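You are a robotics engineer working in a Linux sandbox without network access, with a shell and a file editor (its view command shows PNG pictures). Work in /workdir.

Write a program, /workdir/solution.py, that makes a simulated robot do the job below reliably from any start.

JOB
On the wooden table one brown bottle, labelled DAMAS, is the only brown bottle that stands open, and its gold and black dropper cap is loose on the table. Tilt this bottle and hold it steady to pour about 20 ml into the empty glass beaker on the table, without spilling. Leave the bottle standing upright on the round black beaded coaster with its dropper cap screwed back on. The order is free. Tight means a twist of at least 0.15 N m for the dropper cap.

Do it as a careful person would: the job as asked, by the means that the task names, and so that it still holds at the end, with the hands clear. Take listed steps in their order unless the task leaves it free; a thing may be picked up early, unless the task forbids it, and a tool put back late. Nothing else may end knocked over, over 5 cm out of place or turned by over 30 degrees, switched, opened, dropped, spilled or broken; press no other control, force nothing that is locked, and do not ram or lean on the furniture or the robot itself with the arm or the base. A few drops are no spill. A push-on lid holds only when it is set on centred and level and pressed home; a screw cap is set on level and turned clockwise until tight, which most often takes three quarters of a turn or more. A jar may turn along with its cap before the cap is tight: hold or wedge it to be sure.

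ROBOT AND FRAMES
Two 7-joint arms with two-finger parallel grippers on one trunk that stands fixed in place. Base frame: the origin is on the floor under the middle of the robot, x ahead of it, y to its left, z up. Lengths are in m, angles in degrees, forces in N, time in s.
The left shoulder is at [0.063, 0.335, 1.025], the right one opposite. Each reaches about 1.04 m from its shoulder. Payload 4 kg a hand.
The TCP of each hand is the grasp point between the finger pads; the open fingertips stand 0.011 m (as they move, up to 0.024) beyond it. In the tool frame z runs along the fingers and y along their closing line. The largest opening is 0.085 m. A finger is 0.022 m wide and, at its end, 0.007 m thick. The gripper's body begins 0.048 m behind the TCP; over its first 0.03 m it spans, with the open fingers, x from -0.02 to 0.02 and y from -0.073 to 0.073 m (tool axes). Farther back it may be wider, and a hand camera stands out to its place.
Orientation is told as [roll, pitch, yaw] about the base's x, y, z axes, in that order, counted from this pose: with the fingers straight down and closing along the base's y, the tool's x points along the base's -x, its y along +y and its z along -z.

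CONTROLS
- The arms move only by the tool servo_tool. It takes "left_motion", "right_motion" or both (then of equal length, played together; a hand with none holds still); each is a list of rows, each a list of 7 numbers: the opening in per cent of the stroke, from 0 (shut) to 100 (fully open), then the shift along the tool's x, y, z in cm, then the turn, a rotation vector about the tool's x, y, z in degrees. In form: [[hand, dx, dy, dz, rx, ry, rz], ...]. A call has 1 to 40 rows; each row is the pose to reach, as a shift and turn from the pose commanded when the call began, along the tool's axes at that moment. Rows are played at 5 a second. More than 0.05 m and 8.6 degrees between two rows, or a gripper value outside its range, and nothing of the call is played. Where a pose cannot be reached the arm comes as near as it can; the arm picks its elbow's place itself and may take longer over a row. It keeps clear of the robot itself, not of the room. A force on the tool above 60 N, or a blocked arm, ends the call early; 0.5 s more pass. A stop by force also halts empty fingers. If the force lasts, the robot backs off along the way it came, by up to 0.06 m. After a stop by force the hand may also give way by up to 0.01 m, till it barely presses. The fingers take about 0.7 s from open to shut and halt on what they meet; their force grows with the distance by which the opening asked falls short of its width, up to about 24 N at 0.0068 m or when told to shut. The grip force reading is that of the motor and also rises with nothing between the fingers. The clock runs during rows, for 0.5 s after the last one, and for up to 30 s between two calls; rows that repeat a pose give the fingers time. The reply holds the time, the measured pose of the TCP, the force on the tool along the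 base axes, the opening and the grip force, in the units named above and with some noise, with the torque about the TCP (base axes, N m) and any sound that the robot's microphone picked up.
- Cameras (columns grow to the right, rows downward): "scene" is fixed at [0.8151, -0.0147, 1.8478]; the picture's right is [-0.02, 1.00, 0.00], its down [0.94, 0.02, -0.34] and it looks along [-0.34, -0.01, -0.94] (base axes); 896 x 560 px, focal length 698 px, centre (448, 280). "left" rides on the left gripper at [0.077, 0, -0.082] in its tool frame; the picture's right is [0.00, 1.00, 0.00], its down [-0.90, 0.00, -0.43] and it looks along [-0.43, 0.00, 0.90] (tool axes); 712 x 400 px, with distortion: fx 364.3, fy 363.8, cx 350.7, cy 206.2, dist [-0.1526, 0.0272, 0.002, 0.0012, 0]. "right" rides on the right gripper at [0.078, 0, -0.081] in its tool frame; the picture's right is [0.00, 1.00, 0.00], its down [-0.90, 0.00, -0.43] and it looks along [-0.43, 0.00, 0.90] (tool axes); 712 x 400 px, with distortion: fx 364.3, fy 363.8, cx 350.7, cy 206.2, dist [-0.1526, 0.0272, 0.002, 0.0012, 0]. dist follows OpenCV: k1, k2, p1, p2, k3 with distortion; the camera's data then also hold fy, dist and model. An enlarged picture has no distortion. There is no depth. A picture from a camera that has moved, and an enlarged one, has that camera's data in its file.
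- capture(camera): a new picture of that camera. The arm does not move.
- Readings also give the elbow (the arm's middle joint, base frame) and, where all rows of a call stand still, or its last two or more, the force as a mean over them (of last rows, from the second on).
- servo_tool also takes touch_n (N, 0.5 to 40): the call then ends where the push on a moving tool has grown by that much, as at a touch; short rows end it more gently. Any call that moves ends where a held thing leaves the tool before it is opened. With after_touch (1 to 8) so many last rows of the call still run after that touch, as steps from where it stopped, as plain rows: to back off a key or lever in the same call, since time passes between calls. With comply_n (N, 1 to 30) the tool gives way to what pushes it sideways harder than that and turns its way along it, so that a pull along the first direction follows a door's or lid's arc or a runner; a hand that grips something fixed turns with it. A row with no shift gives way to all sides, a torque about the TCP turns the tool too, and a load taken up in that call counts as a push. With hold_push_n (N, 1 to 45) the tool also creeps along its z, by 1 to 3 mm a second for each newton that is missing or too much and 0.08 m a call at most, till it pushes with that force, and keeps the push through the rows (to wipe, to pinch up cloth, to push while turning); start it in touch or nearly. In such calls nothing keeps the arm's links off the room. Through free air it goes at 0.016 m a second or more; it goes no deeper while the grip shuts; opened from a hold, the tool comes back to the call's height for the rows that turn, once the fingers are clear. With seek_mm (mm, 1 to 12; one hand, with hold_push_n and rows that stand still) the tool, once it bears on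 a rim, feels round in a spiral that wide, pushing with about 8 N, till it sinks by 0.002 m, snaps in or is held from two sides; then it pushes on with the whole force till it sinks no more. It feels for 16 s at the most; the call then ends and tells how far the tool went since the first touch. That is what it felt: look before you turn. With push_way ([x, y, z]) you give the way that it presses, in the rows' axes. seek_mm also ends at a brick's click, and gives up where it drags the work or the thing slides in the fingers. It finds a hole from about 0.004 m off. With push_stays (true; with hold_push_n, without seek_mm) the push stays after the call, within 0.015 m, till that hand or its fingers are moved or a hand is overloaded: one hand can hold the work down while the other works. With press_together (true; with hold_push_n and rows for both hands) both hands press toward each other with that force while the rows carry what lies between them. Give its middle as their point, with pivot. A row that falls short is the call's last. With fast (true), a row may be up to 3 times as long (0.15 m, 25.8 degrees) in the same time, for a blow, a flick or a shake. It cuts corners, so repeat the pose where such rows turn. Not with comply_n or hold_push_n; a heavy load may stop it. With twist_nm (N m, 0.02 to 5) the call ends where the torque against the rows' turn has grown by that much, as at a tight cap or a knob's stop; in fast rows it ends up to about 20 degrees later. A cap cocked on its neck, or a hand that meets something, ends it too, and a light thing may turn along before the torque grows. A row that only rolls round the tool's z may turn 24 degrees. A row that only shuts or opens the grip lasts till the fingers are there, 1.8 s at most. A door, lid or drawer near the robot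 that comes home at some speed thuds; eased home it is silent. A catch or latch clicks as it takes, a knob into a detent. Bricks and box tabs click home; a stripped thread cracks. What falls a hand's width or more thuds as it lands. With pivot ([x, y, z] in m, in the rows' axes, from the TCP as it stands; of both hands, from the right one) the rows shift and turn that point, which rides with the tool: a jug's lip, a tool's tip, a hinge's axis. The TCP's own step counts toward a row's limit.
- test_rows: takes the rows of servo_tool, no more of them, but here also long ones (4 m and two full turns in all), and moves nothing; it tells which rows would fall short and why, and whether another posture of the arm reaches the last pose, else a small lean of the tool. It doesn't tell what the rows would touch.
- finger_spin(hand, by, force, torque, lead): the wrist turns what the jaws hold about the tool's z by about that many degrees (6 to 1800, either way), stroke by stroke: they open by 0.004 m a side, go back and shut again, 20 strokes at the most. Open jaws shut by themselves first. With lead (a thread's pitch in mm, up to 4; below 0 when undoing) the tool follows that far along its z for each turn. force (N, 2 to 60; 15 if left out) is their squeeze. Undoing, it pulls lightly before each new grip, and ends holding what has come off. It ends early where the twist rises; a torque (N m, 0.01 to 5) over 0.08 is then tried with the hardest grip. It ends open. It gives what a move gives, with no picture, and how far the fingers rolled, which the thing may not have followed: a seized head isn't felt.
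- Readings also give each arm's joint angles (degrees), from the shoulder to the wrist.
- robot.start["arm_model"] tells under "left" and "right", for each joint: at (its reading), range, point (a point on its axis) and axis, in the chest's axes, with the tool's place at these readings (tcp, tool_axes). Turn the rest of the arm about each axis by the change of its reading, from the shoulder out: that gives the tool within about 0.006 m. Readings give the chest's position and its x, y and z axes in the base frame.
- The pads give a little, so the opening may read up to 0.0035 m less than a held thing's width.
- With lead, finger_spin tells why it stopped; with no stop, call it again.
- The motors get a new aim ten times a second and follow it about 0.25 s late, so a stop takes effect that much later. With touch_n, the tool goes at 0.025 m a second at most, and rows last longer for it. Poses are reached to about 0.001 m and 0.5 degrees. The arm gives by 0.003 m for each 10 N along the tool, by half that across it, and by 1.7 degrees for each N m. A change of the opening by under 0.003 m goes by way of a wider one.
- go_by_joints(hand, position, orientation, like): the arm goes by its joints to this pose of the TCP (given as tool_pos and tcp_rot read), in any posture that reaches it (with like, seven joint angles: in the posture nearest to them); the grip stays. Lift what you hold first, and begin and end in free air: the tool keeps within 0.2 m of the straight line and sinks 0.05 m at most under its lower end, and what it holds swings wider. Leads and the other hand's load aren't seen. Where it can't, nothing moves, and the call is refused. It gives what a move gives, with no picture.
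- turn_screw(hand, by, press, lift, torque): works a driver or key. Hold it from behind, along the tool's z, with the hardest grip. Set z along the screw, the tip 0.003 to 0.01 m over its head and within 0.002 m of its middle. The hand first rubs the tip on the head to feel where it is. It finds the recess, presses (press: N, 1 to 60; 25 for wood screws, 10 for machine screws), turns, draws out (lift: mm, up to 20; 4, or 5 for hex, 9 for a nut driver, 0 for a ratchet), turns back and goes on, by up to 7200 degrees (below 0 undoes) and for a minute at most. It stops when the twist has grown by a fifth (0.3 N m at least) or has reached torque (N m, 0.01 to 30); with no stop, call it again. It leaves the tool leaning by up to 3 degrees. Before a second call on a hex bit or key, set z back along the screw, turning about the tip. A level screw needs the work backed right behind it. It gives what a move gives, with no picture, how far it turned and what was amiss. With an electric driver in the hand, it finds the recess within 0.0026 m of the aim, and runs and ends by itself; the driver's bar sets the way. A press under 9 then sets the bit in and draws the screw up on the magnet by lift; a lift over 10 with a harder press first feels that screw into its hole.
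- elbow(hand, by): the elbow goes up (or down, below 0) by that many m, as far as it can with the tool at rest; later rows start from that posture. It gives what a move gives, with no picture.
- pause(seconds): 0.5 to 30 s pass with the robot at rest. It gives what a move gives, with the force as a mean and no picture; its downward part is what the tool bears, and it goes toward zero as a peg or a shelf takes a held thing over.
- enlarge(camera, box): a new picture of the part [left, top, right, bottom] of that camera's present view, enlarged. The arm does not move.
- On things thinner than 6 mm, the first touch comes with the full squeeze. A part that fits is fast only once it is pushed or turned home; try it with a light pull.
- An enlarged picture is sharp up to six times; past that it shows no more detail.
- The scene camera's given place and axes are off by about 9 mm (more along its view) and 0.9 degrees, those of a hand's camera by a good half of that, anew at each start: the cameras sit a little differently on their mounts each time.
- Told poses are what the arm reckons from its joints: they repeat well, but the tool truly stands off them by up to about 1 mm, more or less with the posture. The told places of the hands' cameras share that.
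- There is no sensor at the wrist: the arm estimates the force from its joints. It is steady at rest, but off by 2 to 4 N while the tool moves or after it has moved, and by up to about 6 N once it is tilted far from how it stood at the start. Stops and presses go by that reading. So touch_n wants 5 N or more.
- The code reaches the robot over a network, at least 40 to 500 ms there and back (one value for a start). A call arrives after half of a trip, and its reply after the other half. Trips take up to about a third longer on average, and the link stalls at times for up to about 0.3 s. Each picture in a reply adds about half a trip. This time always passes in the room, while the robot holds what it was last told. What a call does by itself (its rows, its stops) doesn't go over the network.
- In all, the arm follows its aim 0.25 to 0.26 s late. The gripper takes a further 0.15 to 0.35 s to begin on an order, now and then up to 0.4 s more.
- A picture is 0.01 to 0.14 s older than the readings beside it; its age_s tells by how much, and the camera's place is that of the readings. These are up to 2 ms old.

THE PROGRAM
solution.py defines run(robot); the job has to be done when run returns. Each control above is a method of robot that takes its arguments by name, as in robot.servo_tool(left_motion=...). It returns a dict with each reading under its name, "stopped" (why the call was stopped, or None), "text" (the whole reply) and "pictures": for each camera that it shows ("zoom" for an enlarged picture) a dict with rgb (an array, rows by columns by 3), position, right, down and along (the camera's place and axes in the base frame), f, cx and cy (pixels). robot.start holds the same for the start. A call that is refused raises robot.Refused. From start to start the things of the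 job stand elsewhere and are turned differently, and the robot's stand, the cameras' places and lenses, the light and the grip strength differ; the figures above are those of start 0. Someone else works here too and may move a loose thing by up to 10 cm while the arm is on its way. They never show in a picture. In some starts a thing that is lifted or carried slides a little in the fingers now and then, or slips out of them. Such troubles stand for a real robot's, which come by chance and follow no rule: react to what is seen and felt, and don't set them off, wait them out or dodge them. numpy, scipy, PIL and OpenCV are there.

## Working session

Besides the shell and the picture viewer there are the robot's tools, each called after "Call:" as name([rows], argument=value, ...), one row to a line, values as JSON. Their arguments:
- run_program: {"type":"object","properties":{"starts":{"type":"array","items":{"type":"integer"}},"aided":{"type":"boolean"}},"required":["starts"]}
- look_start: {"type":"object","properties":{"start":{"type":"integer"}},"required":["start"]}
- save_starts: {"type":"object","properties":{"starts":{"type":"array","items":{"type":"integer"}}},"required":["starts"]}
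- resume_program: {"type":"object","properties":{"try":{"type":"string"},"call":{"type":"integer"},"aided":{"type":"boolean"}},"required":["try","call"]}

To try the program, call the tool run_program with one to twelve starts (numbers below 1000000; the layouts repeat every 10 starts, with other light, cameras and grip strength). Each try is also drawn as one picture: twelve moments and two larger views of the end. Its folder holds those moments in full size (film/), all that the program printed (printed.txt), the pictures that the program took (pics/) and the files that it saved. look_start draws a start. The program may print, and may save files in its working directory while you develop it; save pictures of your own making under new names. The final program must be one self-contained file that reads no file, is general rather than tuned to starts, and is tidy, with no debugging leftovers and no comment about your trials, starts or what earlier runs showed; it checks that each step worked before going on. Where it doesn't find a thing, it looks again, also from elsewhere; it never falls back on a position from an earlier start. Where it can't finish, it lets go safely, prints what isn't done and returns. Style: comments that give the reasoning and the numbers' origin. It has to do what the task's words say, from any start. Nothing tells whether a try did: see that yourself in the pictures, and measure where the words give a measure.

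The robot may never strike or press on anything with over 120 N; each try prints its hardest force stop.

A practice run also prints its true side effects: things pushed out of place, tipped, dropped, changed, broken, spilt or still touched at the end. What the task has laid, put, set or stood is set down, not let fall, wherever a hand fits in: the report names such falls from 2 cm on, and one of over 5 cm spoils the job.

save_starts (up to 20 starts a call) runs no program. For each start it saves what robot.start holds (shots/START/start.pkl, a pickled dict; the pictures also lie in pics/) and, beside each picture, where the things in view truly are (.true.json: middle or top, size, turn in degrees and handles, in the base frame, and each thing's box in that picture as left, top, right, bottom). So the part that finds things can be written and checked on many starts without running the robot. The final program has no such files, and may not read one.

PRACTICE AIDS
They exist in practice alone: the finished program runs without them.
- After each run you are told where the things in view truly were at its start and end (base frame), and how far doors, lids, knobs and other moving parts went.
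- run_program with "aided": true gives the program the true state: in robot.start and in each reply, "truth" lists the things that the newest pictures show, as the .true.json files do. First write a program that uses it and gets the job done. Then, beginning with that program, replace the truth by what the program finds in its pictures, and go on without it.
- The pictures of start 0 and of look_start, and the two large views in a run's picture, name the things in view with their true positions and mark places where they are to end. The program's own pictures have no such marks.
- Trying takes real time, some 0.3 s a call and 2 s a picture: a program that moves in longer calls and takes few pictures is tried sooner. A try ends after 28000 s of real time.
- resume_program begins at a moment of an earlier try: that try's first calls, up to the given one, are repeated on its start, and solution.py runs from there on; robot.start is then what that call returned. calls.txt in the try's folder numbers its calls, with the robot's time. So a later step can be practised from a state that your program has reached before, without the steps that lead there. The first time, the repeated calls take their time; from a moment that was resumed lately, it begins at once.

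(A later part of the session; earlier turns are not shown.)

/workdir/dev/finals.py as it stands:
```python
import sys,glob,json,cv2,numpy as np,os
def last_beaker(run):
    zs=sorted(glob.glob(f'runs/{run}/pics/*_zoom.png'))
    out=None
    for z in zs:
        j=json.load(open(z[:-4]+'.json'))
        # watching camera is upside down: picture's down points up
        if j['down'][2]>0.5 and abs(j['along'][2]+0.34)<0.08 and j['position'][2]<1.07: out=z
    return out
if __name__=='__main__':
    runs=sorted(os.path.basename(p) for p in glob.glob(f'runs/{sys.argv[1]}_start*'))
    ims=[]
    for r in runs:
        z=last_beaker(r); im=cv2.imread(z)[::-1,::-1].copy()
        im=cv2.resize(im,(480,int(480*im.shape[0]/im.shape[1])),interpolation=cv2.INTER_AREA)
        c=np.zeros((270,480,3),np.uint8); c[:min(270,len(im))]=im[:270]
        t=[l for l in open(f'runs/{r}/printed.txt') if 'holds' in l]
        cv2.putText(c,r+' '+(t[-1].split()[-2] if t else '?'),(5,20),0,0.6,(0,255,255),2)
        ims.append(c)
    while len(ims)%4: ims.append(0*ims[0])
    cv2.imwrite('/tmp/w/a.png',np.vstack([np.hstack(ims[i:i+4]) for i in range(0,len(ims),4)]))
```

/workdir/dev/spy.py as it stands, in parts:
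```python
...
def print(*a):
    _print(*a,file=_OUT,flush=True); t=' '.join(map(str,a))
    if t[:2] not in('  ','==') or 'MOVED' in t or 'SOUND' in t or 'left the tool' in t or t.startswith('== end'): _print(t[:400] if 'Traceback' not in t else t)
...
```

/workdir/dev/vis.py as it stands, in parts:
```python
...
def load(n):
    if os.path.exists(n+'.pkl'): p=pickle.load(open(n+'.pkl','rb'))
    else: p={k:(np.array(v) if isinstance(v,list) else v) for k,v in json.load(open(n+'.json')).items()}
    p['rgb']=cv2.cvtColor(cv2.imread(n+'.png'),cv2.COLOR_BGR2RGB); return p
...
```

Call:
run_program(starts=[48210,730451,9172,265883,501234,88765,3456,912347,157908,640219,27771,399996])

```text
start 48210: the program ran to its end; ended at 392 s after 246 calls; force stops 0; side effects: none; picture: runs/022_start48210/film.png
truly, at the start (base frame, m): dropper bottle middle [0.77, 0.05, 1.003], turned -90.0 degrees; glass beaker middle [0.679, -0.158, 0.977], turned -172.0 degrees; beaded black coaster middle [0.601, -0.026, 0.951], turned 81.0 degrees; dropper cap middle [0.677, 0.11, 0.955], turned -90.0 degrees
truly, at the end (base frame, m): dropper bottle middle [0.599, -0.026, 1.01], turned -63.0 degrees; glass beaker middle [0.679, -0.158, 0.977], turned -172.0 degrees; beaded black coaster middle [0.601, -0.026, 0.951], turned 81.0 degrees; dropper cap middle [0.599, -0.026, 1.031], turned 69.0 degrees; short plastic pipette middle [0.833, -0.244, 0.945], turned 16.0 degrees; long glass funnel middle [0.915, -0.151, 1.043], turned -90.0 degrees; short plastic pipette middle [0.876, -0.247, 0.945], turned 6.0 degrees; small glass funnel middle [0.925, -0.089, 0.985], turned -90.0 degrees
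The beaker holds about 17 ml.
Done: the bottle stands capped on the coaster.

start 730451: the program ran to its end; ended at 377 s after 233 calls; force stops 0; side effects: none; picture: runs/022_start730451/film.png
truly, at the start (base frame, m): dropper bottle middle [0.667, 0.172, 1.003], turned -86.0 degrees; glass beaker middle [0.81, -0.1, 0.977], turned -90.0 degrees; beaded black coaster middle [0.602, -0.055, 0.951], turned 91.0 degrees; dropper cap middle [0.677, 0.11, 0.955], turned -90.0 degrees
truly, at the end (base frame, m): dropper bottle middle [0.602, -0.054, 1.01], turned -60.0 degrees; glass beaker middle [0.81, -0.1, 0.977], turned -90.0 degrees; beaded black coaster middle [0.602, -0.055, 0.951], turned 91.0 degrees; dropper cap middle [0.602, -0.054, 1.031], turned 49.0 degrees; short plastic pipette middle [0.833, -0.244, 0.945], turned 16.0 degrees; long glass funnel middle [0.915, -0.151, 1.043], turned -90.0 degrees; short plastic pipette middle [0.876, -0.247, 0.945], turned 6.0 degrees; small glass funnel middle [0.925, -0.089, 0.985], turned -90.0 degrees
The beaker holds about 19 ml.
Done: the bottle stands capped on the coaster.

start 9172: the program ran to its end; ended at 365 s after 198 calls; force stops 0; side effects: none; picture: runs/022_start9172/film.png
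truly, at the start (base frame, m): dropper bottle middle [0.77, 0.1, 1.003], turned -90.0 degrees; glass beaker middle [0.81, -0.05, 0.977], turned -90.0 degrees; beaded black coaster middle [0.602, -0.007, 0.951], turned 6.0 degrees; dropper cap middle [0.677, 0.16, 0.955], turned -90.0 degrees
truly, at the end (base frame, m): dropper bottle middle [0.602, -0.007, 1.01], turned -78.0 degrees; glass beaker middle [0.81, -0.05, 0.977], turned -90.0 degrees; beaded black coaster middle [0.602, -0.007, 0.951], turned 6.0 degrees; dropper cap middle [0.602, -0.007, 1.031], turned 40.0 degrees; short plastic pipette middle [0.833, -0.194, 0.945], turned 16.0 degrees; long glass funnel middle [0.915, -0.101, 1.043], turned -90.0 degrees; short plastic pipette middle [0.876, -0.197, 0.945], turned 6.0 degrees; small glass funnel middle [0.925, -0.039, 0.985], turned -90.0 degrees
The beaker holds about 19 ml.
Done: the bottle stands capped on the coaster.

start 265883: the program ran to its end; ended at 360 s after 219 calls; force stops 0; side effects: none; picture: runs/022_start265883/film.png
truly, at the start (base frame, m): dropper bottle middle [0.77, 0.05, 1.003], turned -90.0 degrees; glass beaker middle [0.81, -0.1, 0.977], turned -90.0 degrees; beaded black coaster middle [0.633, -0.05, 0.951], turned 84.0 degrees; dropper cap middle [0.677, 0.11, 0.955], turned -90.0 degrees
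truly, at the end (base frame, m): dropper bottle middle [0.634, -0.048, 1.01], turned -74.0 degrees; glass beaker middle [0.81, -0.1, 0.977], turned -90.0 degrees; beaded black coaster middle [0.633, -0.05, 0.951], turned 84.0 degrees; dropper cap middle [0.634, -0.048, 1.031], turned 45.0 degrees; short plastic pipette middle [0.833, -0.244, 0.945], turned 16.0 degrees; long glass funnel middle [0.915, -0.151, 1.043], turned -90.0 degrees; short plastic pipette middle [0.876, -0.247, 0.945], turned 6.0 degrees; small glass funnel middle [0.925, -0.089, 0.985], turned -90.0 degrees; small glass funnel middle [0.856, 0.166, 0.985], turned -90.0 degrees
The beaker holds about 22 ml.
Done: the bottle stands capped on the coaster.

start 501234: the program ran to its end; ended at 382 s after 228 calls; force stops 0; side effects: none; picture: runs/022_start501234/film.png
truly, at the start (base frame, m): dropper bottle middle [0.676, 0.074, 1.003], turned -27.0 degrees; glass beaker middle [0.86, -0.05, 0.977], turned -90.0 degrees; beaded black coaster middle [0.683, -0.062, 0.951], turned -72.0 degrees; dropper cap middle [0.727, 0.16, 0.955], turned -90.0 degrees
truly, at the end (base frame, m): dropper bottle middle [0.682, -0.06, 1.01], turned -27.0 degrees; glass beaker middle [0.86, -0.05, 0.977], turned -90.0 degrees; beaded black coaster middle [0.683, -0.062, 0.951], turned -72.0 degrees; dropper cap middle [0.682, -0.06, 1.031], turned 23.0 degrees; short plastic pipette middle [0.883, -0.194, 0.945], turned 16.0 degrees; short plastic pipette middle [0.926, -0.197, 0.945], turned 6.0 degrees; long glass funnel middle [0.965, -0.101, 1.043], turned -90.0 degrees; small glass funnel middle [0.975, -0.039, 0.985], turned -90.0 degrees
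Trying again, as the bottle has slipped in the right hand.
The beaker holds about 19 ml.
Done: the bottle stands capped on the coaster.

start 88765: the program ran to its end; ended at 391 s after 222 calls; force stops 0; side effects: none; picture: runs/022_start88765/film.png
truly, at the start (base frame, m): dropper bottle middle [0.638, 0.15, 1.003], turned -19.0 degrees; glass beaker middle [0.647, -0.253, 0.977], turned -175.0 degrees; beaded black coaster middle [0.682, -0.127, 0.951], turned -90.0 degrees; dropper cap middle [0.677, 0.06, 0.955], turned -90.0 degrees
truly, at the end (base frame, m): dropper bottle middle [0.682, -0.128, 1.01], turned 3.0 degrees; glass beaker middle [0.647, -0.253, 0.977], turned -175.0 degrees; beaded black coaster middle [0.682, -0.127, 0.951], turned -90.0 degrees; dropper cap middle [0.682, -0.128, 1.032], turned 15.0 degrees; short plastic pipette middle [0.833, -0.294, 0.945], turned 16.0 degrees; long glass funnel middle [0.915, -0.201, 1.043], turned -90.0 degrees; short plastic pipette middle [0.876, -0.297, 0.945], turned 6.0 degrees; small glass funnel middle [0.925, -0.139, 0.985], turned -90.0 degrees; small glass funnel middle [0.856, 0.116, 0.985], turned -90.0 degrees; short plastic pipette middle [0.8, 0.181, 0.945], turned 178.0 degrees
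The beaker holds about 19 ml.
Done: the bottle stands capped on the coaster.

start 3456: the program ran to its end; ended at 442 s after 213 calls; force stops 0; side effects: none; picture: runs/022_start3456/film.png
truly, at the start (base frame, m): dropper bottle middle [0.634, 0.081, 1.003], turned -47.0 degrees; glass beaker middle [0.81, -0.05, 0.977], turned -90.0 degrees; beaded black coaster middle [0.602, -0.064, 0.951], turned 2.0 degrees; dropper cap middle [0.677, 0.16, 0.955], turned -90.0 degrees
truly, at the end (base frame, m): dropper bottle middle [0.601, -0.061, 1.01], turned -62.0 degrees; glass beaker middle [0.81, -0.05, 0.977], turned -90.0 degrees; beaded black coaster middle [0.602, -0.064, 0.951], turned 2.0 degrees; dropper cap middle [0.601, -0.061, 1.031], turned 29.0 degrees; short plastic pipette middle [0.833, -0.194, 0.945], turned 16.0 degrees; short plastic pipette middle [0.876, -0.197, 0.945], turned 6.0 degrees; long glass funnel middle [0.915, -0.101, 1.043], turned -90.0 degrees; small glass funnel middle [0.925, -0.039, 0.985], turned -90.0 degrees
The beaker holds about 20 ml.
Done: the bottle stands capped on the coaster.

start 912347: the program ran to its end; ended at 206 s after 135 calls; force stops 0; side effects: none; picture: runs/022_start912347/film.png
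truly, at the start (base frame, m): dropper bottle middle [0.82, 0.05, 1.003], turned -90.0 degrees; glass beaker middle [0.86, -0.1, 0.977], turned -90.0 degrees; beaded black coaster middle [0.678, -0.088, 0.951], turned 8.0 degrees; dropper cap middle [0.727, 0.11, 0.955], turned -90.0 degrees
truly, at the end (base frame, m): dropper bottle middle [0.821, 0.05, 1.003], turned -89.0 degrees; glass beaker middle [0.86, -0.1, 0.977], turned -90.0 degrees; beaded black coaster middle [0.678, -0.088, 0.951], turned 8.0 degrees; dropper cap middle [0.727, 0.11, 0.955], turned -90.0 degrees; small glass funnel middle [0.906, 0.166, 0.985], turned -90.0 degrees; small glass funnel middle [0.975, -0.089, 0.985], turned -90.0 degrees; long glass funnel middle [0.975, 0.163, 1.045], turned -90.0 degrees; long glass funnel middle [0.965, -0.151, 1.043], turned -90.0 degrees; short plastic pipette middle [0.85, 0.231, 0.945], turned 178.0 degrees; short plastic pipette middle [0.883, -0.244, 0.945], turned 16.0 degrees; plastic measuring cylinder middle [1.085, -0.09, 1.04], turned 90.0 degrees; short plastic pipette middle [0.926, -0.247, 0.945], turned 6.0 degrees; long plastic pipette middle [0.825, 0.296, 0.947], turned -177.0 degrees; small measuring cylinder middle [1.135, -0.133, 1.004], turned 30.0 degrees; plastic measuring cylinder middle [1.155, 0.176, 1.04], turned 82.0 degrees; diploma card middle [1.085, -0.262, 0.94], turned -2.0 degrees
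The beaker holds about 21 ml.
Not done: standing the bottle down, setting the cap on, screwing it tight, standing the bottle on the coaster. The reason: the right hand can't get to [0.656 0.206 1.042] (None).

start 157908: the program ran to its end; ended at 352 s after 210 calls; force stops 0; side effects: none; picture: runs/022_start157908/film.png
truly, at the start (base frame, m): dropper bottle middle [0.82, 0.05, 1.003], turned -90.0 degrees; glass beaker middle [0.716, -0.202, 0.977], turned -65.0 degrees; beaded black coaster middle [0.66, -0.061, 0.951], turned 70.0 degrees; dropper cap middle [0.727, 0.11, 0.955], turned -90.0 degrees
truly, at the end (base frame, m): dropper bottle middle [0.66, -0.059, 1.01], turned -73.0 degrees; glass beaker middle [0.716, -0.202, 0.977], turned -65.0 degrees; beaded black coaster middle [0.66, -0.061, 0.951], turned 70.0 degrees; dropper cap middle [0.66, -0.059, 1.031], turned 40.0 degrees; short plastic pipette middle [0.883, -0.244, 0.945], turned 16.0 degrees; long glass funnel middle [0.965, -0.151, 1.043], turned -90.0 degrees; short plastic pipette middle [0.926, -0.247, 0.945], turned 6.0 degrees; small glass funnel middle [0.975, -0.089, 0.985], turned -90.0 degrees
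The beaker holds about 21 ml.
Done: the bottle stands capped on the coaster.

start 640219: the program ran to its end; ended at 409 s after 235 calls; force stops 0; side effects: none; picture: runs/022_start640219/film.png
truly, at the start (base frame, m): dropper bottle middle [0.688, 0.051, 1.003], turned -159.0 degrees; glass beaker middle [0.86, -0.1, 0.977], turned -90.0 degrees; beaded black coaster middle [0.673, -0.1, 0.951], turned 6.0 degrees; dropper cap middle [0.726, 0.11, 0.955], turned -90.0 degrees
truly, at the end (base frame, m): dropper bottle middle [0.671, -0.099, 1.01], turned -178.0 degrees; glass beaker middle [0.86, -0.1, 0.977], turned -90.0 degrees; beaded black coaster middle [0.673, -0.1, 0.951], turned 6.0 degrees; dropper cap middle [0.671, -0.099, 1.031], turned 39.0 degrees; short plastic pipette middle [0.883, -0.244, 0.945], turned 16.0 degrees; short plastic pipette middle [0.926, -0.247, 0.945], turned 6.0 degrees; long glass funnel middle [0.965, -0.151, 1.043], turned -90.0 degrees; small glass funnel middle [0.975, -0.089, 0.985], turned -90.0 degrees
The beaker holds about 18 ml.
Done: the bottle stands capped on the coaster.

start 27771: the program ran to its end; ended at 415 s after 252 calls; force stops 0; side effects: none; picture: runs/022_start27771/film.png
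truly, at the start (base frame, m): dropper bottle middle [0.667, 0.172, 1.003], turned -86.0 degrees; glass beaker middle [0.81, -0.1, 0.977], turned -90.0 degrees; beaded black coaster middle [0.602, -0.055, 0.951], turned 91.0 degrees; dropper cap middle [0.677, 0.11, 0.955], turned -90.0 degrees
truly, at the end (base frame, m): dropper bottle middle [0.603, -0.053, 1.01], turned -72.0 degrees; glass beaker middle [0.81, -0.1, 0.977], turned -90.0 degrees; beaded black coaster middle [0.602, -0.055, 0.951], turned 91.0 degrees; dropper cap middle [0.603, -0.053, 1.031], turned 35.0 degrees; short plastic pipette middle [0.833, -0.244, 0.945], turned 16.0 degrees; long glass funnel middle [0.915, -0.151, 1.043], turned -90.0 degrees; short plastic pipette middle [0.876, -0.247, 0.945], turned 6.0 degrees; small glass funnel middle [0.925, -0.089, 0.985], turned -90.0 degrees
The beaker holds about 19 ml.
Done: the bottle stands capped on the coaster.

start 399996: the program ran to its end; ended at 414 s after 238 calls; force stops 0; side effects: none; picture: runs/022_start399996/film.png
truly, at the start (base frame, m): dropper bottle middle [0.634, 0.081, 1.003], turned -47.0 degrees; glass beaker middle [0.81, -0.05, 0.977], turned -90.0 degrees; beaded black coaster middle [0.602, -0.064, 0.951], turned 2.0 degrees; dropper cap middle [0.677, 0.16, 0.955], turned -90.0 degrees
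truly, at the end (base frame, m): dropper bottle middle [0.602, -0.063, 1.01], turned -62.0 degrees; glass beaker middle [0.81, -0.05, 0.977], turned -90.0 degrees; beaded black coaster middle [0.602, -0.064, 0.951], turned 2.0 degrees; dropper cap middle [0.602, -0.063, 1.031], turned 32.0 degrees; short plastic pipette middle [0.833, -0.194, 0.945], turned 16.0 degrees; short plastic pipette middle [0.876, -0.197, 0.945], turned 6.0 degrees; long glass funnel middle [0.915, -0.101, 1.043], turned -90.0 degrees; small glass funnel middle [0.925, -0.039, 0.985], turned -90.0 degrees
Trying again, as the bottle has slipped in the right hand.
The beaker holds about 19 ml.
Done: the bottle stands capped on the coaster.
```

```bash
cd /workdir && python3 dev/finals.py 022 && sed -n 95,135p runs/022_start912347/calls.txt | tr '\n' ';' && ls runs/022_start912347/pics | grep png | tail -22 | tr '\n' ' '
```

```text
95 140.4 s enlarge;96 140.7 s capture;97 144.3 s servo_tool;98 152.8 s go_by_joints;99 154.3 s servo_tool;100 154.4 s capture;101 157.2 s servo_tool;102 157.3 s capture;103 159.6 s servo_tool;104 159.7 s capture;105 162.0 s servo_tool;106 162.2 s capture;107 164.4 s servo_tool;108 164.6 s capture;109 167.4 s servo_tool;110 167.6 s capture;111 169.8 s servo_tool;112 170.0 s capture;113 172.2 s servo_tool;114 172.4 s capture;115 174.8 s servo_tool;116 175.0 s capture;117 177.2 s servo_tool;118 177.4 s capture;119 179.6 s servo_tool;120 179.8 s capture;121 182.0 s servo_tool;122 182.2 s capture;123 184.1 s servo_tool;124 184.9 s servo_tool;125 185.0 s capture;126 187.1 s servo_tool;127 190.4 s servo_tool;128 195.4 s servo_tool;129 198.5 s servo_tool;130 199.7 s pause;131 201.6 s servo_tool;132 202.7 s pause;133 204.1 s servo_tool;134 206.0 s servo_tool;099_zoom.png 101_right.png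 102_zoom.png 105_right.png 106_zoom.png 108_zoom.png 111_zoom.png 113_zoom.png 114_right.png 120_left.png 122_right.png 124_right.png 127_right.png 129_right.png 131_right.png 133_right.png 136_right.png 138_right.png 140_right.png 142_right.png 145_right.png 148_right.png 
```

View /tmp/w/a.png

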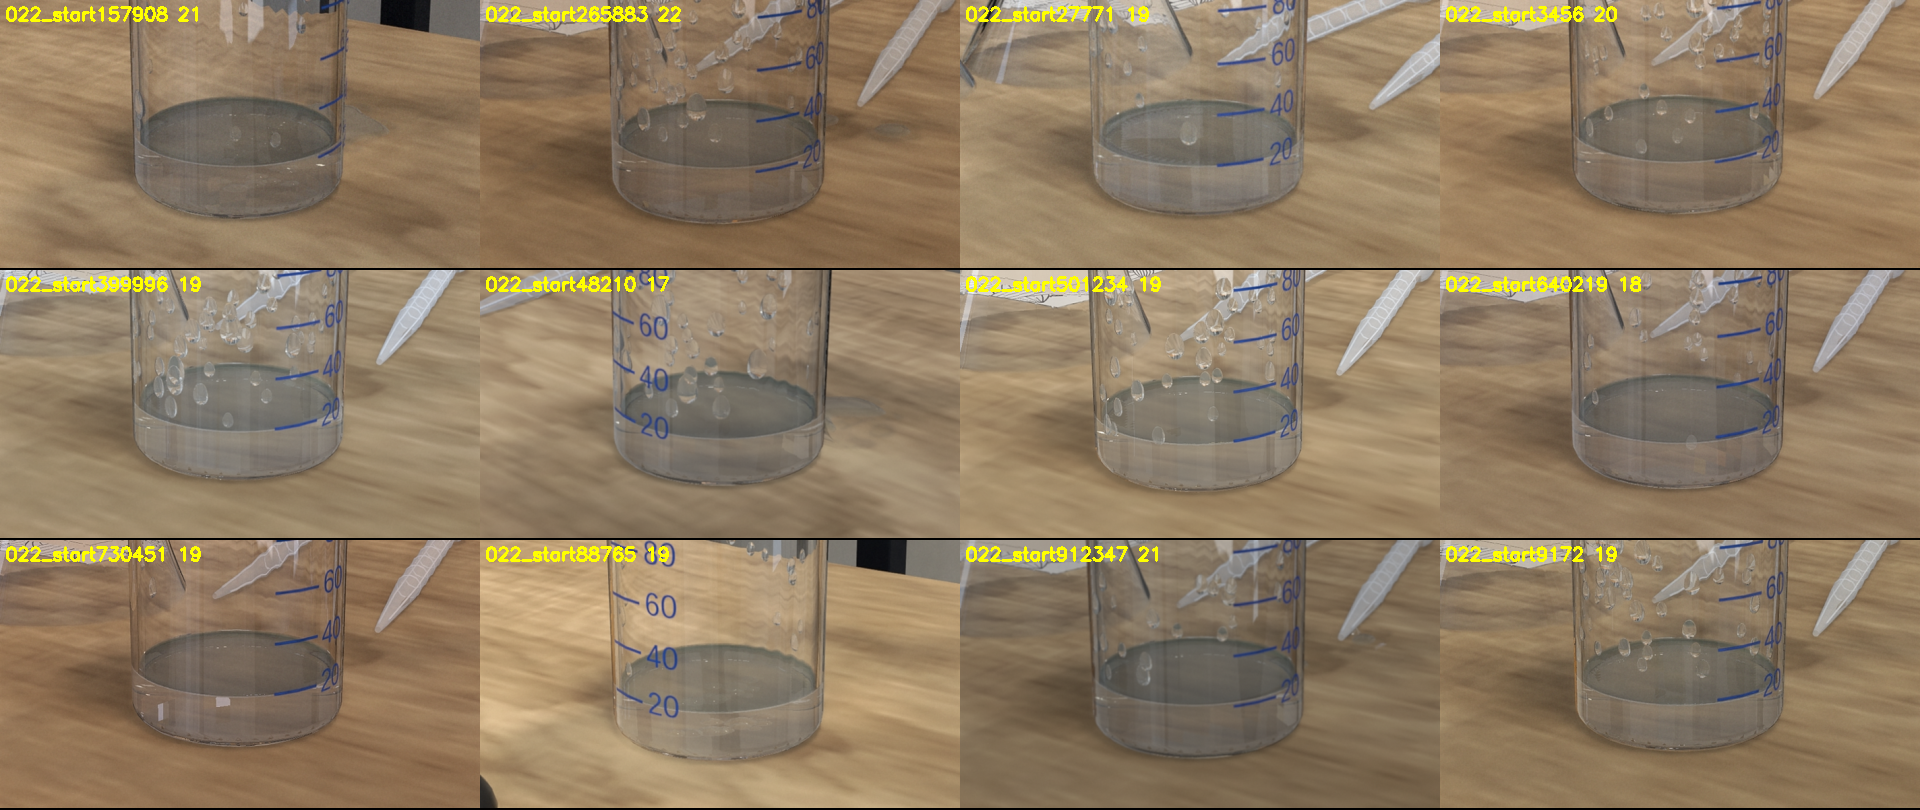

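View /workdir/runs/022_start912347/film.png

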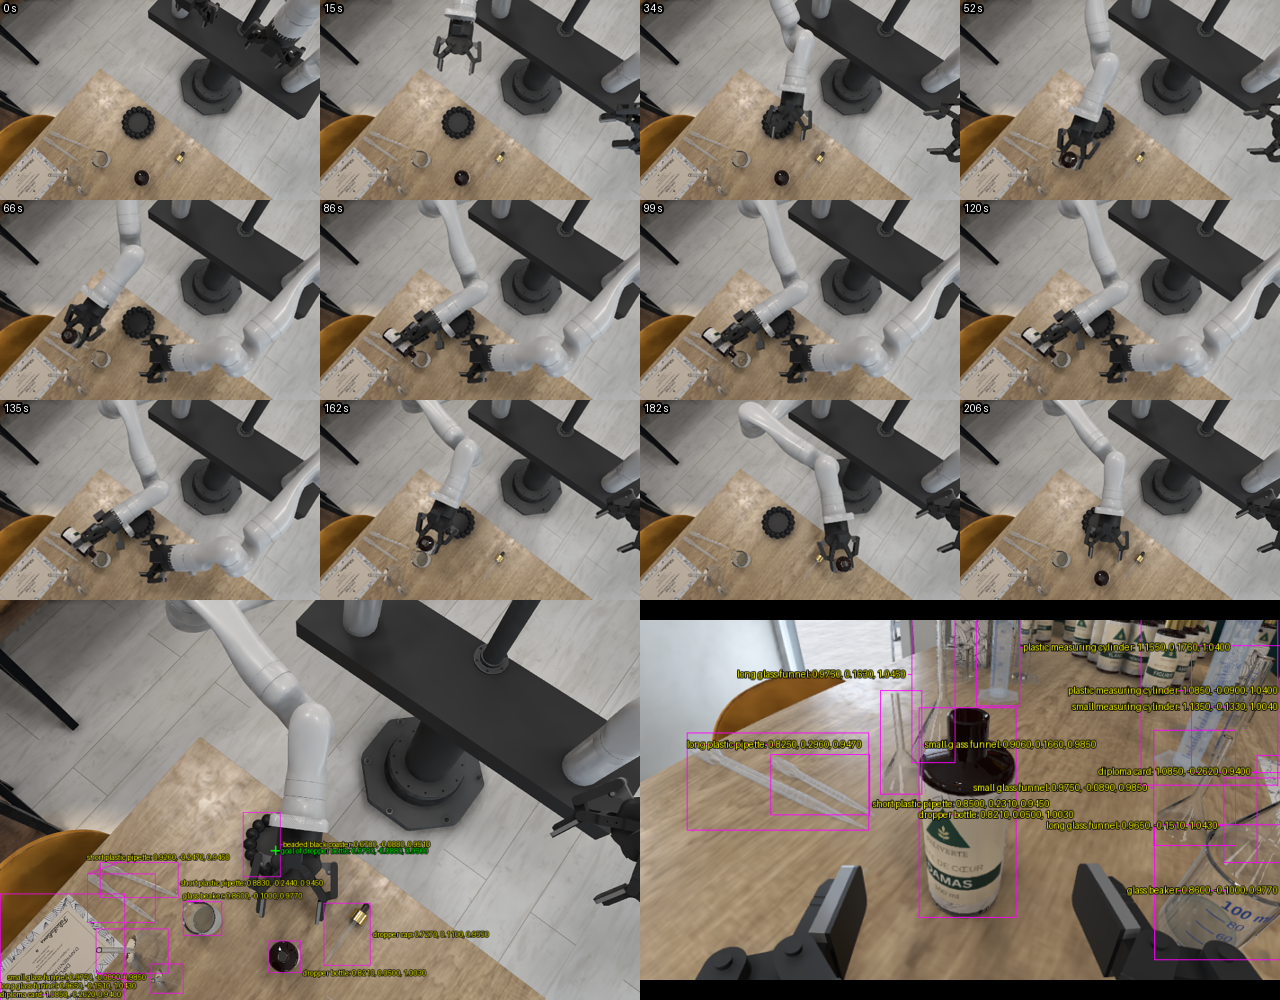

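```bash
cd /workdir && cp solution.py dev/final_v1.py && cat > solution.py <<'E'
import numpy as np
from scipy.spatial.transform import Rotation
def run(robot):
    print(robot.start['text'])
    for row in ([0,0,0,1,0,0,0],[0,0,1,0,0,0,0],[0,0,-1,0,0,0,0],[0,-1,0,0,0,0,0],[0,0,0,0,4,0,0],[0,0,0,0,-4,0,0]):
        print(row, robot.test_rows(right_motion=[row])['text'])
E
python3 - <<'E'
import pickle
s=pickle.load(open(__import__('glob').glob('/workdir/shots/*/start.pkl')[0],'rb'))
for j in s['arm_model']['right']['joints'] if 'joints' in s['arm_model']['right'] else [s['arm_model']['right']]: print(j)
E
```

```text
{'at': [28.9, 2.12, -0.87, 71.6, -0.03, 106.27, 150.26], 'range': [[-175.0, 175.0], [-126.0, 126.0], [-175.0, 175.0], [2.0, 145.0], [-175.0, 175.0], [-117.0, 117.0], [-175.0, 175.0]], 'point': [[0.06, -0.33, -0.1284], [0.0626, -0.3347, 0.0], [0.0725, -0.3365, 0.2102], [0.0762, -0.3272, 0.4205], [0.2467, -0.2224, 0.4789], [0.3349, -0.1717, 0.5086], [0.3347, -0.1714, 0.3411]], 'axis': [[0.0, 0.0, 1.0], [-0.4834, 0.8754, 0.0], [-0.0324, -0.0179, -0.9993], [-0.4965, 0.868, 0.0006], [-0.8333, -0.4765, -0.2803], [-0.4966, 0.868, 0.001], [0.0004, -0.0009, 1.0]], 'slides': [False, False, False, False, False, False, False], 'tcp': [0.3347, -0.1713, 0.1991], 'tool_axes': [[-1.0, -0.0007, 0.0004], [-0.0007, 1.0, 0.0009], [-0.0004, 0.0009, -1.0]]}
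```

Call:
resume_program(try="022_start912347", call=123)

```text
start 912347: the program ran to its end; ended at 183 s after 6 calls; force stops 0; side effects: essence damas is still touched; picture: runs/023_start912347/film.png
truly, at the start (base frame, m): dropper bottle middle [0.82, 0.05, 1.003], turned -90.0 degrees; glass beaker middle [0.86, -0.1, 0.977], turned -90.0 degrees; beaded black coaster middle [0.678, -0.088, 0.951], turned 8.0 degrees; dropper cap middle [0.727, 0.11, 0.955], turned -90.0 degrees
truly, at the end (base frame, m): dropper bottle middle [0.666, 0.186, 1.038], turned -71.0 degrees; glass beaker middle [0.86, -0.1, 0.977], turned -90.0 degrees; beaded black coaster middle [0.678, -0.088, 0.951], turned 8.0 degrees; dropper cap middle [0.727, 0.11, 0.955], turned -90.0 degrees; short plastic pipette middle [0.85, 0.231, 0.945], turned 178.0 degrees; long plastic pipette middle [0.825, 0.296, 0.947], turned -177.0 degrees; small glass funnel middle [0.906, 0.166, 0.985], turned -90.0 degrees; long glass funnel middle [0.975, 0.163, 1.045], turned -90.0 degrees; small glass funnel middle [0.975, -0.089, 0.985], turned -90.0 degrees
time_s: 182.6
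left_tool_pos: [0.4997, 0.2804, 1.2597]
left_tcp_rot: [-0.5, 42.2, 154.5]
left_wrist_force: [-2.4, 2.2, 1.9]
left_ft_torque: [-0.12, 0.08, -0.11]
left_width: 0.0851
left_grip_force: 0.0
left_joint angles: [-66.2, 43.1, -131.7, 88.0, 55.9, 81.3, -26.5]
left_elbow: [0.16, 0.5959, 1.335]
right_tool_pos: [0.6662, 0.1862, 1.042]
right_tcp_rot: [-1.1, 75.0, -132.7]
right_wrist_force: [0.0, -3.5, -4.2]
right_ft_torque: [0.48, -0.05, 0.55]
right_width: 0.0455
right_grip_force: 23.1
right_joint angles: [175.2, -73.3, 95.3, 94.8, -31.9, -40.0, 97.6]
right_elbow: [0.461, -0.351, 1.1512]
right hand out of reach, approached as far as the arm can: row 5 (row 5: joint 1 at its end (1 is at the shoulder); short by 0.012 m and 1.0 degrees)
right joints allow a turn about the tool's z of: [280.0, -80.0]
chest position: [0.0002, -0.0, 1.0248]
chest axes: [[1.0, 0.0, 0.0], [0.0, 1.0, 0.0], [0.0, 0.0, 1.0]]
[0, 0, 0, 1, 0, 0, 0] right hand would fall short: row 1 (row 1: joint 1 at its end (1 is at the shoulder); short by 0.009 m and 0.0 degrees; another posture of the arm reaches the last pose)
[0, 0, 1, 0, 0, 0, 0] every row is in reach
[0, 0, -1, 0, 0, 0, 0] right hand would fall short: row 1 (row 1: joint 1 at its end (1 is at the shoulder); short by 0.009 m and 0.0 degrees; another posture of the arm reaches the last pose)
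[0, -1, 0, 0, 0, 0, 0] every row is in reach
[0, 0, 0, 0, 4, 0, 0] every row is in reach
[0, 0, 0, 0, -4, 0, 0] right hand would fall short: row 1 (row 1: joint 1 at its end (1 is at the shoulder); short by 0.0 m and 4.0 degrees; another posture of the arm reaches the last pose)
```

```bash
cd /workdir && cp dev/final_v1.py solution.py && cat dev/spy.py | head -80 && cat > /tmp/w/joints.py <<'E'
import pickle,glob,sys,numpy as np
lo=np.array([-175,-126,-175,2,-175,-117,-175]);hi=np.array([175,126,175,145,175,117,175])
for r in sorted(sum((glob.glob(f'/workdir/runs/{a}_*') for a in sys.argv[1:]),[])):
    try: log=pickle.load(open(r+'/log.pkl','rb'))
    except Exception as e: continue
    out=[]
    for h in ('right','left'):
        J=np.array([e['rep'][h+'_joint angles'] for e in log if 'rep' in e and h+'_joint angles' in e['rep']])[8:]
        m=np.minimum(J-lo,hi-J).min(0)
        out.append(f"{h[0]} j1[{J[:,0].min():5.0f},{J[:,0].max():4.0f}] j2[{J[:,1].min():4.0f},{J[:,1].max():3.0f}] m={m.round().astype(int)}")
    print(r[-11:],*out)
E
python3 /tmp/w/joints.py 016 017 020
```

```text
# ---- development shim
import pickle, time, traceback, base64, os
np.set_printoptions(precision=4, suppress=True, linewidth=200)
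_NAMES={'capped bottle':'dropper bottle','bottle':'dropper bottle','beaker':'glass beaker','coaster':'beaded black coaster','cap':'dropper cap'}
_MID={'capped bottle':0.0635,'bottle':0.0635,'beaker':0.0365,'coaster':0.0105,'cap':-0.0368}
_OUT=open('spy.txt','w'); _print=print
def print(*a):
    _print(*a,file=_OUT,flush=True); t=' '.join(map(str,a))
    if t[:2] not in('  ','==') or 'MOVED' in t or 'SOUND' in t or 'left the tool' in t or t.startswith('== end'): _print(t[:400] if 'Traceback' not in t else t)
class Spy:
    def __init__(s,robot,n=0):
        s.r=robot; s.start=robot.start; s.Refused=robot.Refused; s.n=n; s.truth={}; s.t0=time.time(); s.log=[]; s.t=0; s.keep('start',{},robot.start)
    def keep(s,name,args,rep):
        for t in rep.get('truth') or []: s.truth[t['name']]=t
        s.t=rep.get('time_s',s.t)
        r={k:v for k,v in rep.items() if k not in('pictures','text')}
        r['pictures']={c:{k:v for k,v in p.items() if k!='rgb'} for c,p in (rep.get('pictures') or {}).items()}
        if 'sound' in rep.get('text',''): print('   SOUND',[l for l in rep['text'].split('\n') if 'sound' in l])
        if rep.get('stopped'): print('   stop',s.n,rep['stopped'][:60 if 'as much as was asked' in rep['stopped'] else 300],rep.get('fingers rolled',''))
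        s.log.append(dict(n=s.n,name=name,args=args,rep=r,wall=time.time()-s.t0))
    def save(s): pickle.dump(s.log,open('log.pkl','wb'))
    def __getattr__(s,name):
        def f(**k):
            rep=getattr(s.r,name)(**k); s.n+=1; s.keep(name,k,rep); return rep
        return f
    def err(s,name,pose):
        t=s.truth.get(_NAMES[name])
        return None if t is None else np.round(1000*(pose.carry(_MID[name]*Z)-t['centre']),1)
    def true(s,name):
        t=s.truth[_NAMES[name]]; c=np.array(t['centre'],float)
        if name=='cap': return Pose(c-0.0368*bearing(t['yaw']+90),turn(Z,t['yaw']+270)@turn(Y,90))
        return Pose([c[0],c[1],t['foot_top_z'][0]])
def _state(job):
    P=lambda p: None if p is None else (p.at.tolist(),p.axes.tolist())
    return dict(table=float(job.table),scene_error=None if job.scene_error is None else job.scene_error.tolist(),things={k:P(v) for k,v in job.things.items()},
      hands={h.name:dict(opening=h.opening,mount=P(h.mount),holds=h.holds,load=P(h.load),first_load=P(h.first_load),grip_width=h.grip_width) for h in(job.left,job.right)},
      extra={k:v for k,v in job.__dict__.items() if isinstance(v,(bool,int,float,str))})
def _restore(job,d):
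    P=lambda p: None if p is None else Pose(p[0],np.array(p[1]))
    job.__dict__.update(d['extra']); job.table=d['table']; job.scene_error=None if d['scene_error'] is None else np.array(d['scene_error']); job.things={k:P(v) for k,v in d['things'].items()}
    for h in(job.left,job.right):
        e=d['hands'][h.name]; h.opening=e['opening']; h.mount=P(e['mount']); h.holds=e['holds']; h.load=P(e['load']); h.first_load=P(e['first_load']); h.grip_width=e['grip_width']
_plain_run=run
def run(robot):
    spy=Spy(robot,_RESUME['n'] if _RESUME else 0); sup=[]; marks=[]
    f0=fit
    def fit1(*a,**k):
        r=f0(*a,**k); sup.append(r[1].round(2).tolist()); return r
    globals()['fit']=fit1
    def watch(meth):
        m0=getattr(Bench,meth)
        def g(self,*a,**k):
            sup.clear(); st=_state(self); n0=spy.n; c0=time.process_time(); ok=m0(self,*a,**k)
            hand,a=(a[0],a[1:]) if meth=='sight' else (self.right,a)
            name=a[0] if meth=='sight' else hand.holds
            pose=self.things[name] if meth=='sight' else hand.pose@hand.load
            e=spy.err(name,pose)
            spy.log.append(dict(name='@'+meth,n=n0+1,hand=hand.name,thing=name,before=st,after=_state(self),ok=ok,err=e,truth=spy.truth.get(_NAMES[name])))
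            if not(meth=='check_load' and ok and e is not None and np.abs(e).max()<3 and 68<getattr(self,'tilt',0) and (spy.truth.get(_NAMES[name]) or {}).get("tilt",0)>69): print(f'  [{n0+1} {spy.t:.0f}s] {meth} {hand.name} {name} {ok} err {e} sup {sup} at {pose.at}',f'lean {angle_between(pose.axes[:,2],Z):.1f}/{(spy.truth.get(_NAMES[name]) or {}).get("tilt")}' if meth!='sight' else '',f'cpu {time.process_time()-c0:.2f}')
            if _ASSIST and meth=='sight' and e is not None and (not ok or np.abs(e).max()>5):
                print('   ASSISTED'); self.things[name]=spy.true(name); ok=True
                if self.scene_error is None: self.scene_error=np.zeros(3)
            return ok
        setattr(Bench,meth,g)
    watch('sight'); watch('check_load')
    sb=Job.sight_beaker
    def sb1(self):
        try: sb(self)
        except Moved: print(f'  [{spy.n} {spy.t:.0f}s] beaker MOVED',spy.err('beaker',self.things['beaker'])); raise
        print(f'  [{spy.n} {spy.t:.0f}s] beaker',spy.err('beaker',self.things['beaker']),self.level.foot)
        spy.log.append(dict(name='@beaker',n=spy.n,foot=self.level.foot,truth=spy.truth.get(_NAMES['beaker'])))
    Job.sight_beaker=sb1
    ml0=Level.read; mls=[]
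    def ml1(L,v):
        r=ml0(L,v); near,far=L.edges(v)-L.background; b=np.where(far>0.025,near+1.5*far,0).argmax()
        mls.append(f'{r[0]:.1f}{"c" if r[1] else ""}({L.floor_tint(v)-L.dry_tint:.2f} {near[b]:.2f} {far[b]:.2f})'); return r
    Level.read=ml1
    rl=Job.read_level
    def rl1(self):
        mls.clear()
016_start44 r j1[  -10,  64] j2[   3, 85] m=[111  41  86  16 126  44 138] l j1[  -68,  10] j2[  -8, 86] m=[107  40  26  29  80   7   3]
016_start45 r j1[   -8,  72] j2[   3, 55] m=[103  71 143   7  75  37 100] l j1[  -72,  33] j2[  -8, 82] m=[103  44  26  34  81   7  14]
016_start46 r j1[   -2,  70] j2[   3, 84] m=[105  42  87  10 120  34 138] l j1[  -70,   7] j2[  -8, 85] m=[105  41  25  34  81   7  11]
016_start47 r j1[    5,  61] j2[   3, 84] m=[114  42  88  15 112  39 122] l j1[  -68,  13] j2[  -8, 83] m=[107  43  27  26  79   5   6]
016_start48 r j1[   -4,  59] j2[   3, 55] m=[116  71 117  12 120  42 114] l j1[  -68,  20] j2[  -7, 83] m=[108  43  26  27  79   6   7]
016_start49 r j1[   -5,  61] j2[   2, 84] m=[114  42  87  14  85  37 115] l j1[  -68,  15] j2[  -8, 92] m=[107  34  26  27  68   6   7]
016_start50 r j1[   -1,  65] j2[   3, 51] m=[110  75 123  10 126  38 102] l j1[  -69,  18] j2[  -8, 83] m=[106  43  26  34  80   7  14]
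016_start51 r j1[  -10,  79] j2[   3, 72] m=[ 96  54 101  10 119  41 116] l j1[  -70,  11] j2[  -8, 82] m=[106  44  26  35  81   7  14]
016_start52 r j1[   -7,  70] j2[   3, 83] m=[105  43  88   4 126  35 132] l j1[  -69,  12] j2[  -8, 85] m=[106  41  26  34  82   7  10]
016_start53 r j1[   -2,  67] j2[   3, 78] m=[108  48  93   8 125  38 135] l j1[  -69,  12] j2[  -8, 82] m=[106  44  26  35  81   7  14]
016_start54 r j1[  -11,  64] j2[   3, 86] m=[112  40  86  16 127  46 139] l j1[  -67,   7] j2[  -8, 86] m=[108  40  26  33  81   7   2]
016_start55 r j1[   -6,  76] j2[   3, 55] m=[ 99  71 140   7  75  38 101] l j1[  -70,  32] j2[  -9, 82] m=[105  44  26  34  81   7  14]
017_start60 r j1[   -5,  76] j2[   3, 55] m=[ 99  71 116  18 126  55 106] l j1[  -82,  28] j2[  -8, 83] m=[93 43 26 35 81  7 13]
017_start61 r j1[  -22,  74] j2[   3, 68] m=[101  58 108   2 117  38 102] l j1[  -71,  14] j2[  -8, 82] m=[104  44  26  34  81   7  14]
017_start62 r j1[   -3,  70] j2[   3, 83] m=[105  43  88   4 126  35 139] l j1[  -71,   6] j2[  -8, 84] m=[104  42  25  36  82   7  12]
017_start63 r j1[   -8,  35] j2[  -0, 50] m=[140  76 147   8 114  40 125] l j1[  -71,  53] j2[ -14, 81] m=[104  45  26  36  82   7  -1]
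017_start64 r j1[   -1,  55] j2[  -4, 55] m=[120  71 139  16 126  43 138] l j1[  -68,  -6] j2[  -6, 86] m=[107  40  26  28  79   6   3]
017_start65 r j1[  -27,  66] j2[   5, 55] m=[110  71 135  12  77  48 112] l j1[  -71,  54] j2[ -14, 83] m=[104  43  26  34  81   7   0]
017_start66 r j1[    6,  42] j2[   3, 51] m=[132  75 161  18 125  56 138] l j1[  -88,  53] j2[ -14, 81] m=[87 45 26 34 84  4  0]
017_start67 r j1[  -13,  30] j2[   4, 53] m=[145  73 148  16  99  46 116] l j1[  -68,  53] j2[ -14, 82] m=[108  44  26  25  79   6   0]
017_start68 r j1[   -3,  74] j2[   4, 53] m=[101  73 151  16 116  58 131] l j1[  -68,  54] j2[ -14, 83] m=[108  43  26  27  78   6   0]
017_start69 r j1[  -61,  57] j2[  14, 56] m=[114  70 100  19  90  52 121] l j1[  -66,  54] j2[ -14, 58] m=[110  68  43  48  94  10   0]
020_start36 r j1[  -17,  70] j2[   3, 80] m=[105  46  92  11 108  42 108] l j1[  -72,   6] j2[  -8, 84] m=[104  42  26  36  82   7  13]
020_start60 r j1[    0,  67] j2[   3, 53] m=[108  73 120   2 125  33 105] l j1[  -72,  14] j2[  -8, 84] m=[103  42  26  33  80   7  13]
020_start65 r j1[  -12,  72] j2[   3, 55] m=[103  71 141   6  78  38  99] l j1[  -71,  33] j2[  -8, 82] m=[104  44  27  36  82   8  15]
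020_start88 r j1[    3,  62] j2[   3, 58] m=[113  68 111  13 118  42 121] l j1[  -71,  22] j2[  -8, 83] m=[104  43  26  25  79   5   6]
020_start90 r j1[    5,  69] j2[   3, 56] m=[106  70 115   2 126  33 110] l j1[  -71,  11] j2[  -7, 82] m=[104  44  26  34  81   7  15]
020_start91 r j1[   -2,  78] j2[   3, 75] m=[ 97  51  98   2 125  35 125] l j1[  -71,  12] j2[  -8, 82] m=[104  44  26  34  81   7  15]
020_start92 r j1[   -2,  70] j2[   3, 82] m=[105  44  89   4 126  35 132] l j1[  -71,   6] j2[  -8, 83] m=[104  43  26  35  82   7  13]
020_start93 r j1[   -3,  67] j2[   3, 76] m=[108  50  96   7 125  37 128] l j1[  -71,  11] j2[  -8, 83] m=[104  43  26  34  81   7  15]
020_start94 r j1[  -18,  64] j2[   3, 85] m=[111  41  86  16 126  48 138] l j1[  -70,  12] j2[  -8, 84] m=[105  42  26  27  80   6   5]
020_start95 r j1[   -9,  75] j2[   3, 55] m=[100  71 140   6  75  37 102] l j1[  -71,  33] j2[  -9, 82] m=[104  44  26  34  80   7  14]
020_start97 r j1[   -7,  61] j2[   3, 82] m=[114  44  90  15 124  43 139] l j1[  -71,  11] j2[  -8, 83] m=[104  43  26  27  78   6   6]
020_start99 r j1[   -4,  61] j2[   3, 83] m=[114  43  88  14  84  37 125] l j1[  -71,  10] j2[  -8, 83] m=[104  43  26  27  79   6   6]
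```

```bash
cd /workdir && sed -n 1,30p runs/022_start912347/calls.txt | tr '\n' ';'; cat > solution.py <<'E'
def run(robot):
    for l in robot.start['text'].split('\n'):
        if 'right' in l or 'time' in l: print(l)
E
```

```text
1 0.6 s capture;2 5.0 s servo_tool;3 7.5 s servo_tool;4 10.3 s servo_tool;5 15.2 s servo_tool;6 29.2 s go_by_joints;7 30.6 s servo_tool;8 31.5 s servo_tool;9 34.0 s servo_tool;10 34.1 s capture;11 34.4 s capture;12 36.4 s servo_tool;13 36.6 s capture;14 39.2 s servo_tool;15 41.4 s servo_tool;16 41.5 s capture;17 43.6 s servo_tool;18 43.7 s capture;19 44.1 s capture;20 46.4 s servo_tool;21 46.5 s capture;22 48.6 s servo_tool;23 48.7 s capture;24 51.6 s servo_tool;25 51.7 s capture;26 53.8 s servo_tool;27 53.9 s capture;28 56.0 s servo_tool;29 56.1 s capture;30 58.4 s servo_tool;
```

Call:
resume_program(try="022_start912347", call=5)

```text
start 912347: the program ran to its end; ended at 15 s after 0 calls; force stops 0; side effects: none; picture: runs/024_start912347/film.png
truly, at the start (base frame, m): dropper bottle middle [0.82, 0.05, 1.003], turned -90.0 degrees; glass beaker middle [0.86, -0.1, 0.977], turned -90.0 degrees; beaded black coaster middle [0.678, -0.088, 0.951], turned 8.0 degrees; dropper cap middle [0.727, 0.11, 0.955], turned -90.0 degrees
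truly, at the end (base frame, m): dropper bottle middle [0.82, 0.05, 1.003], turned -90.0 degrees; glass beaker middle [0.86, -0.1, 0.977], turned -90.0 degrees; beaded black coaster middle [0.678, -0.088, 0.951], turned 8.0 degrees; dropper cap middle [0.727, 0.11, 0.955], turned -90.0 degrees; short plastic pipette middle [0.883, -0.244, 0.945], turned 16.0 degrees; short plastic pipette middle [0.926, -0.247, 0.945], turned 6.0 degrees; long glass funnel middle [0.965, -0.151, 1.043], turned -90.0 degrees; small glass funnel middle [0.975, -0.089, 0.985], turned -90.0 degrees
time_s: 15.1
right_tool_pos: [0.5801, -0.1601, 1.1599]
right_tcp_rot: [0.7, 74.8, -149.1]
right_wrist_force: [2.2, -3.8, -1.7]
right_ft_torque: [0.27, 0.02, 0.74]
right_width: 0.0851
right_grip_force: 0.0
right_joint angles: [110.7, -31.2, 81.5, 129.0, -21.6, -22.4, 50.2]
right_elbow: [0.145, -0.525, 1.3882]
```

Call:
resume_program(try="022_start912347", call=16)

```text
start 912347: the program ran to its end; ended at 42 s after 0 calls; force stops 0; side effects: essence damas is still touched; picture: runs/025_start912347/film.png
truly, at the start (base frame, m): dropper bottle middle [0.82, 0.05, 1.003], turned -90.0 degrees; glass beaker middle [0.86, -0.1, 0.977], turned -90.0 degrees; beaded black coaster middle [0.678, -0.088, 0.951], turned 8.0 degrees; dropper cap middle [0.727, 0.11, 0.955], turned -90.0 degrees
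truly, at the end (base frame, m): dropper bottle middle [0.82, 0.05, 1.003], turned -90.0 degrees; glass beaker middle [0.86, -0.1, 0.977], turned -90.0 degrees; beaded black coaster middle [0.678, -0.088, 0.951], turned 8.0 degrees; dropper cap middle [0.727, 0.11, 0.955], turned -90.0 degrees; small glass funnel middle [0.906, 0.166, 0.985], turned -90.0 degrees; long glass funnel middle [0.975, 0.163, 1.045], turned -90.0 degrees; small glass funnel middle [0.975, -0.089, 0.985], turned -90.0 degrees; short plastic pipette middle [0.85, 0.231, 0.945], turned 178.0 degrees; long glass funnel middle [0.965, -0.151, 1.043], turned -90.0 degrees; plastic measuring cylinder middle [1.085, -0.09, 1.04], turned 90.0 degrees; long plastic pipette middle [0.825, 0.296, 0.947], turned -177.0 degrees; short plastic pipette middle [0.883, -0.244, 0.945], turned 16.0 degrees; short plastic pipette middle [0.926, -0.247, 0.945], turned 6.0 degrees; plastic measuring cylinder middle [1.155, 0.176, 1.04], turned 82.0 degrees; small measuring cylinder middle [1.135, -0.133, 1.004], turned 30.0 degrees; glass measuring cylinder middle [1.185, -0.111, 1.07], turned 96.0 degrees
```

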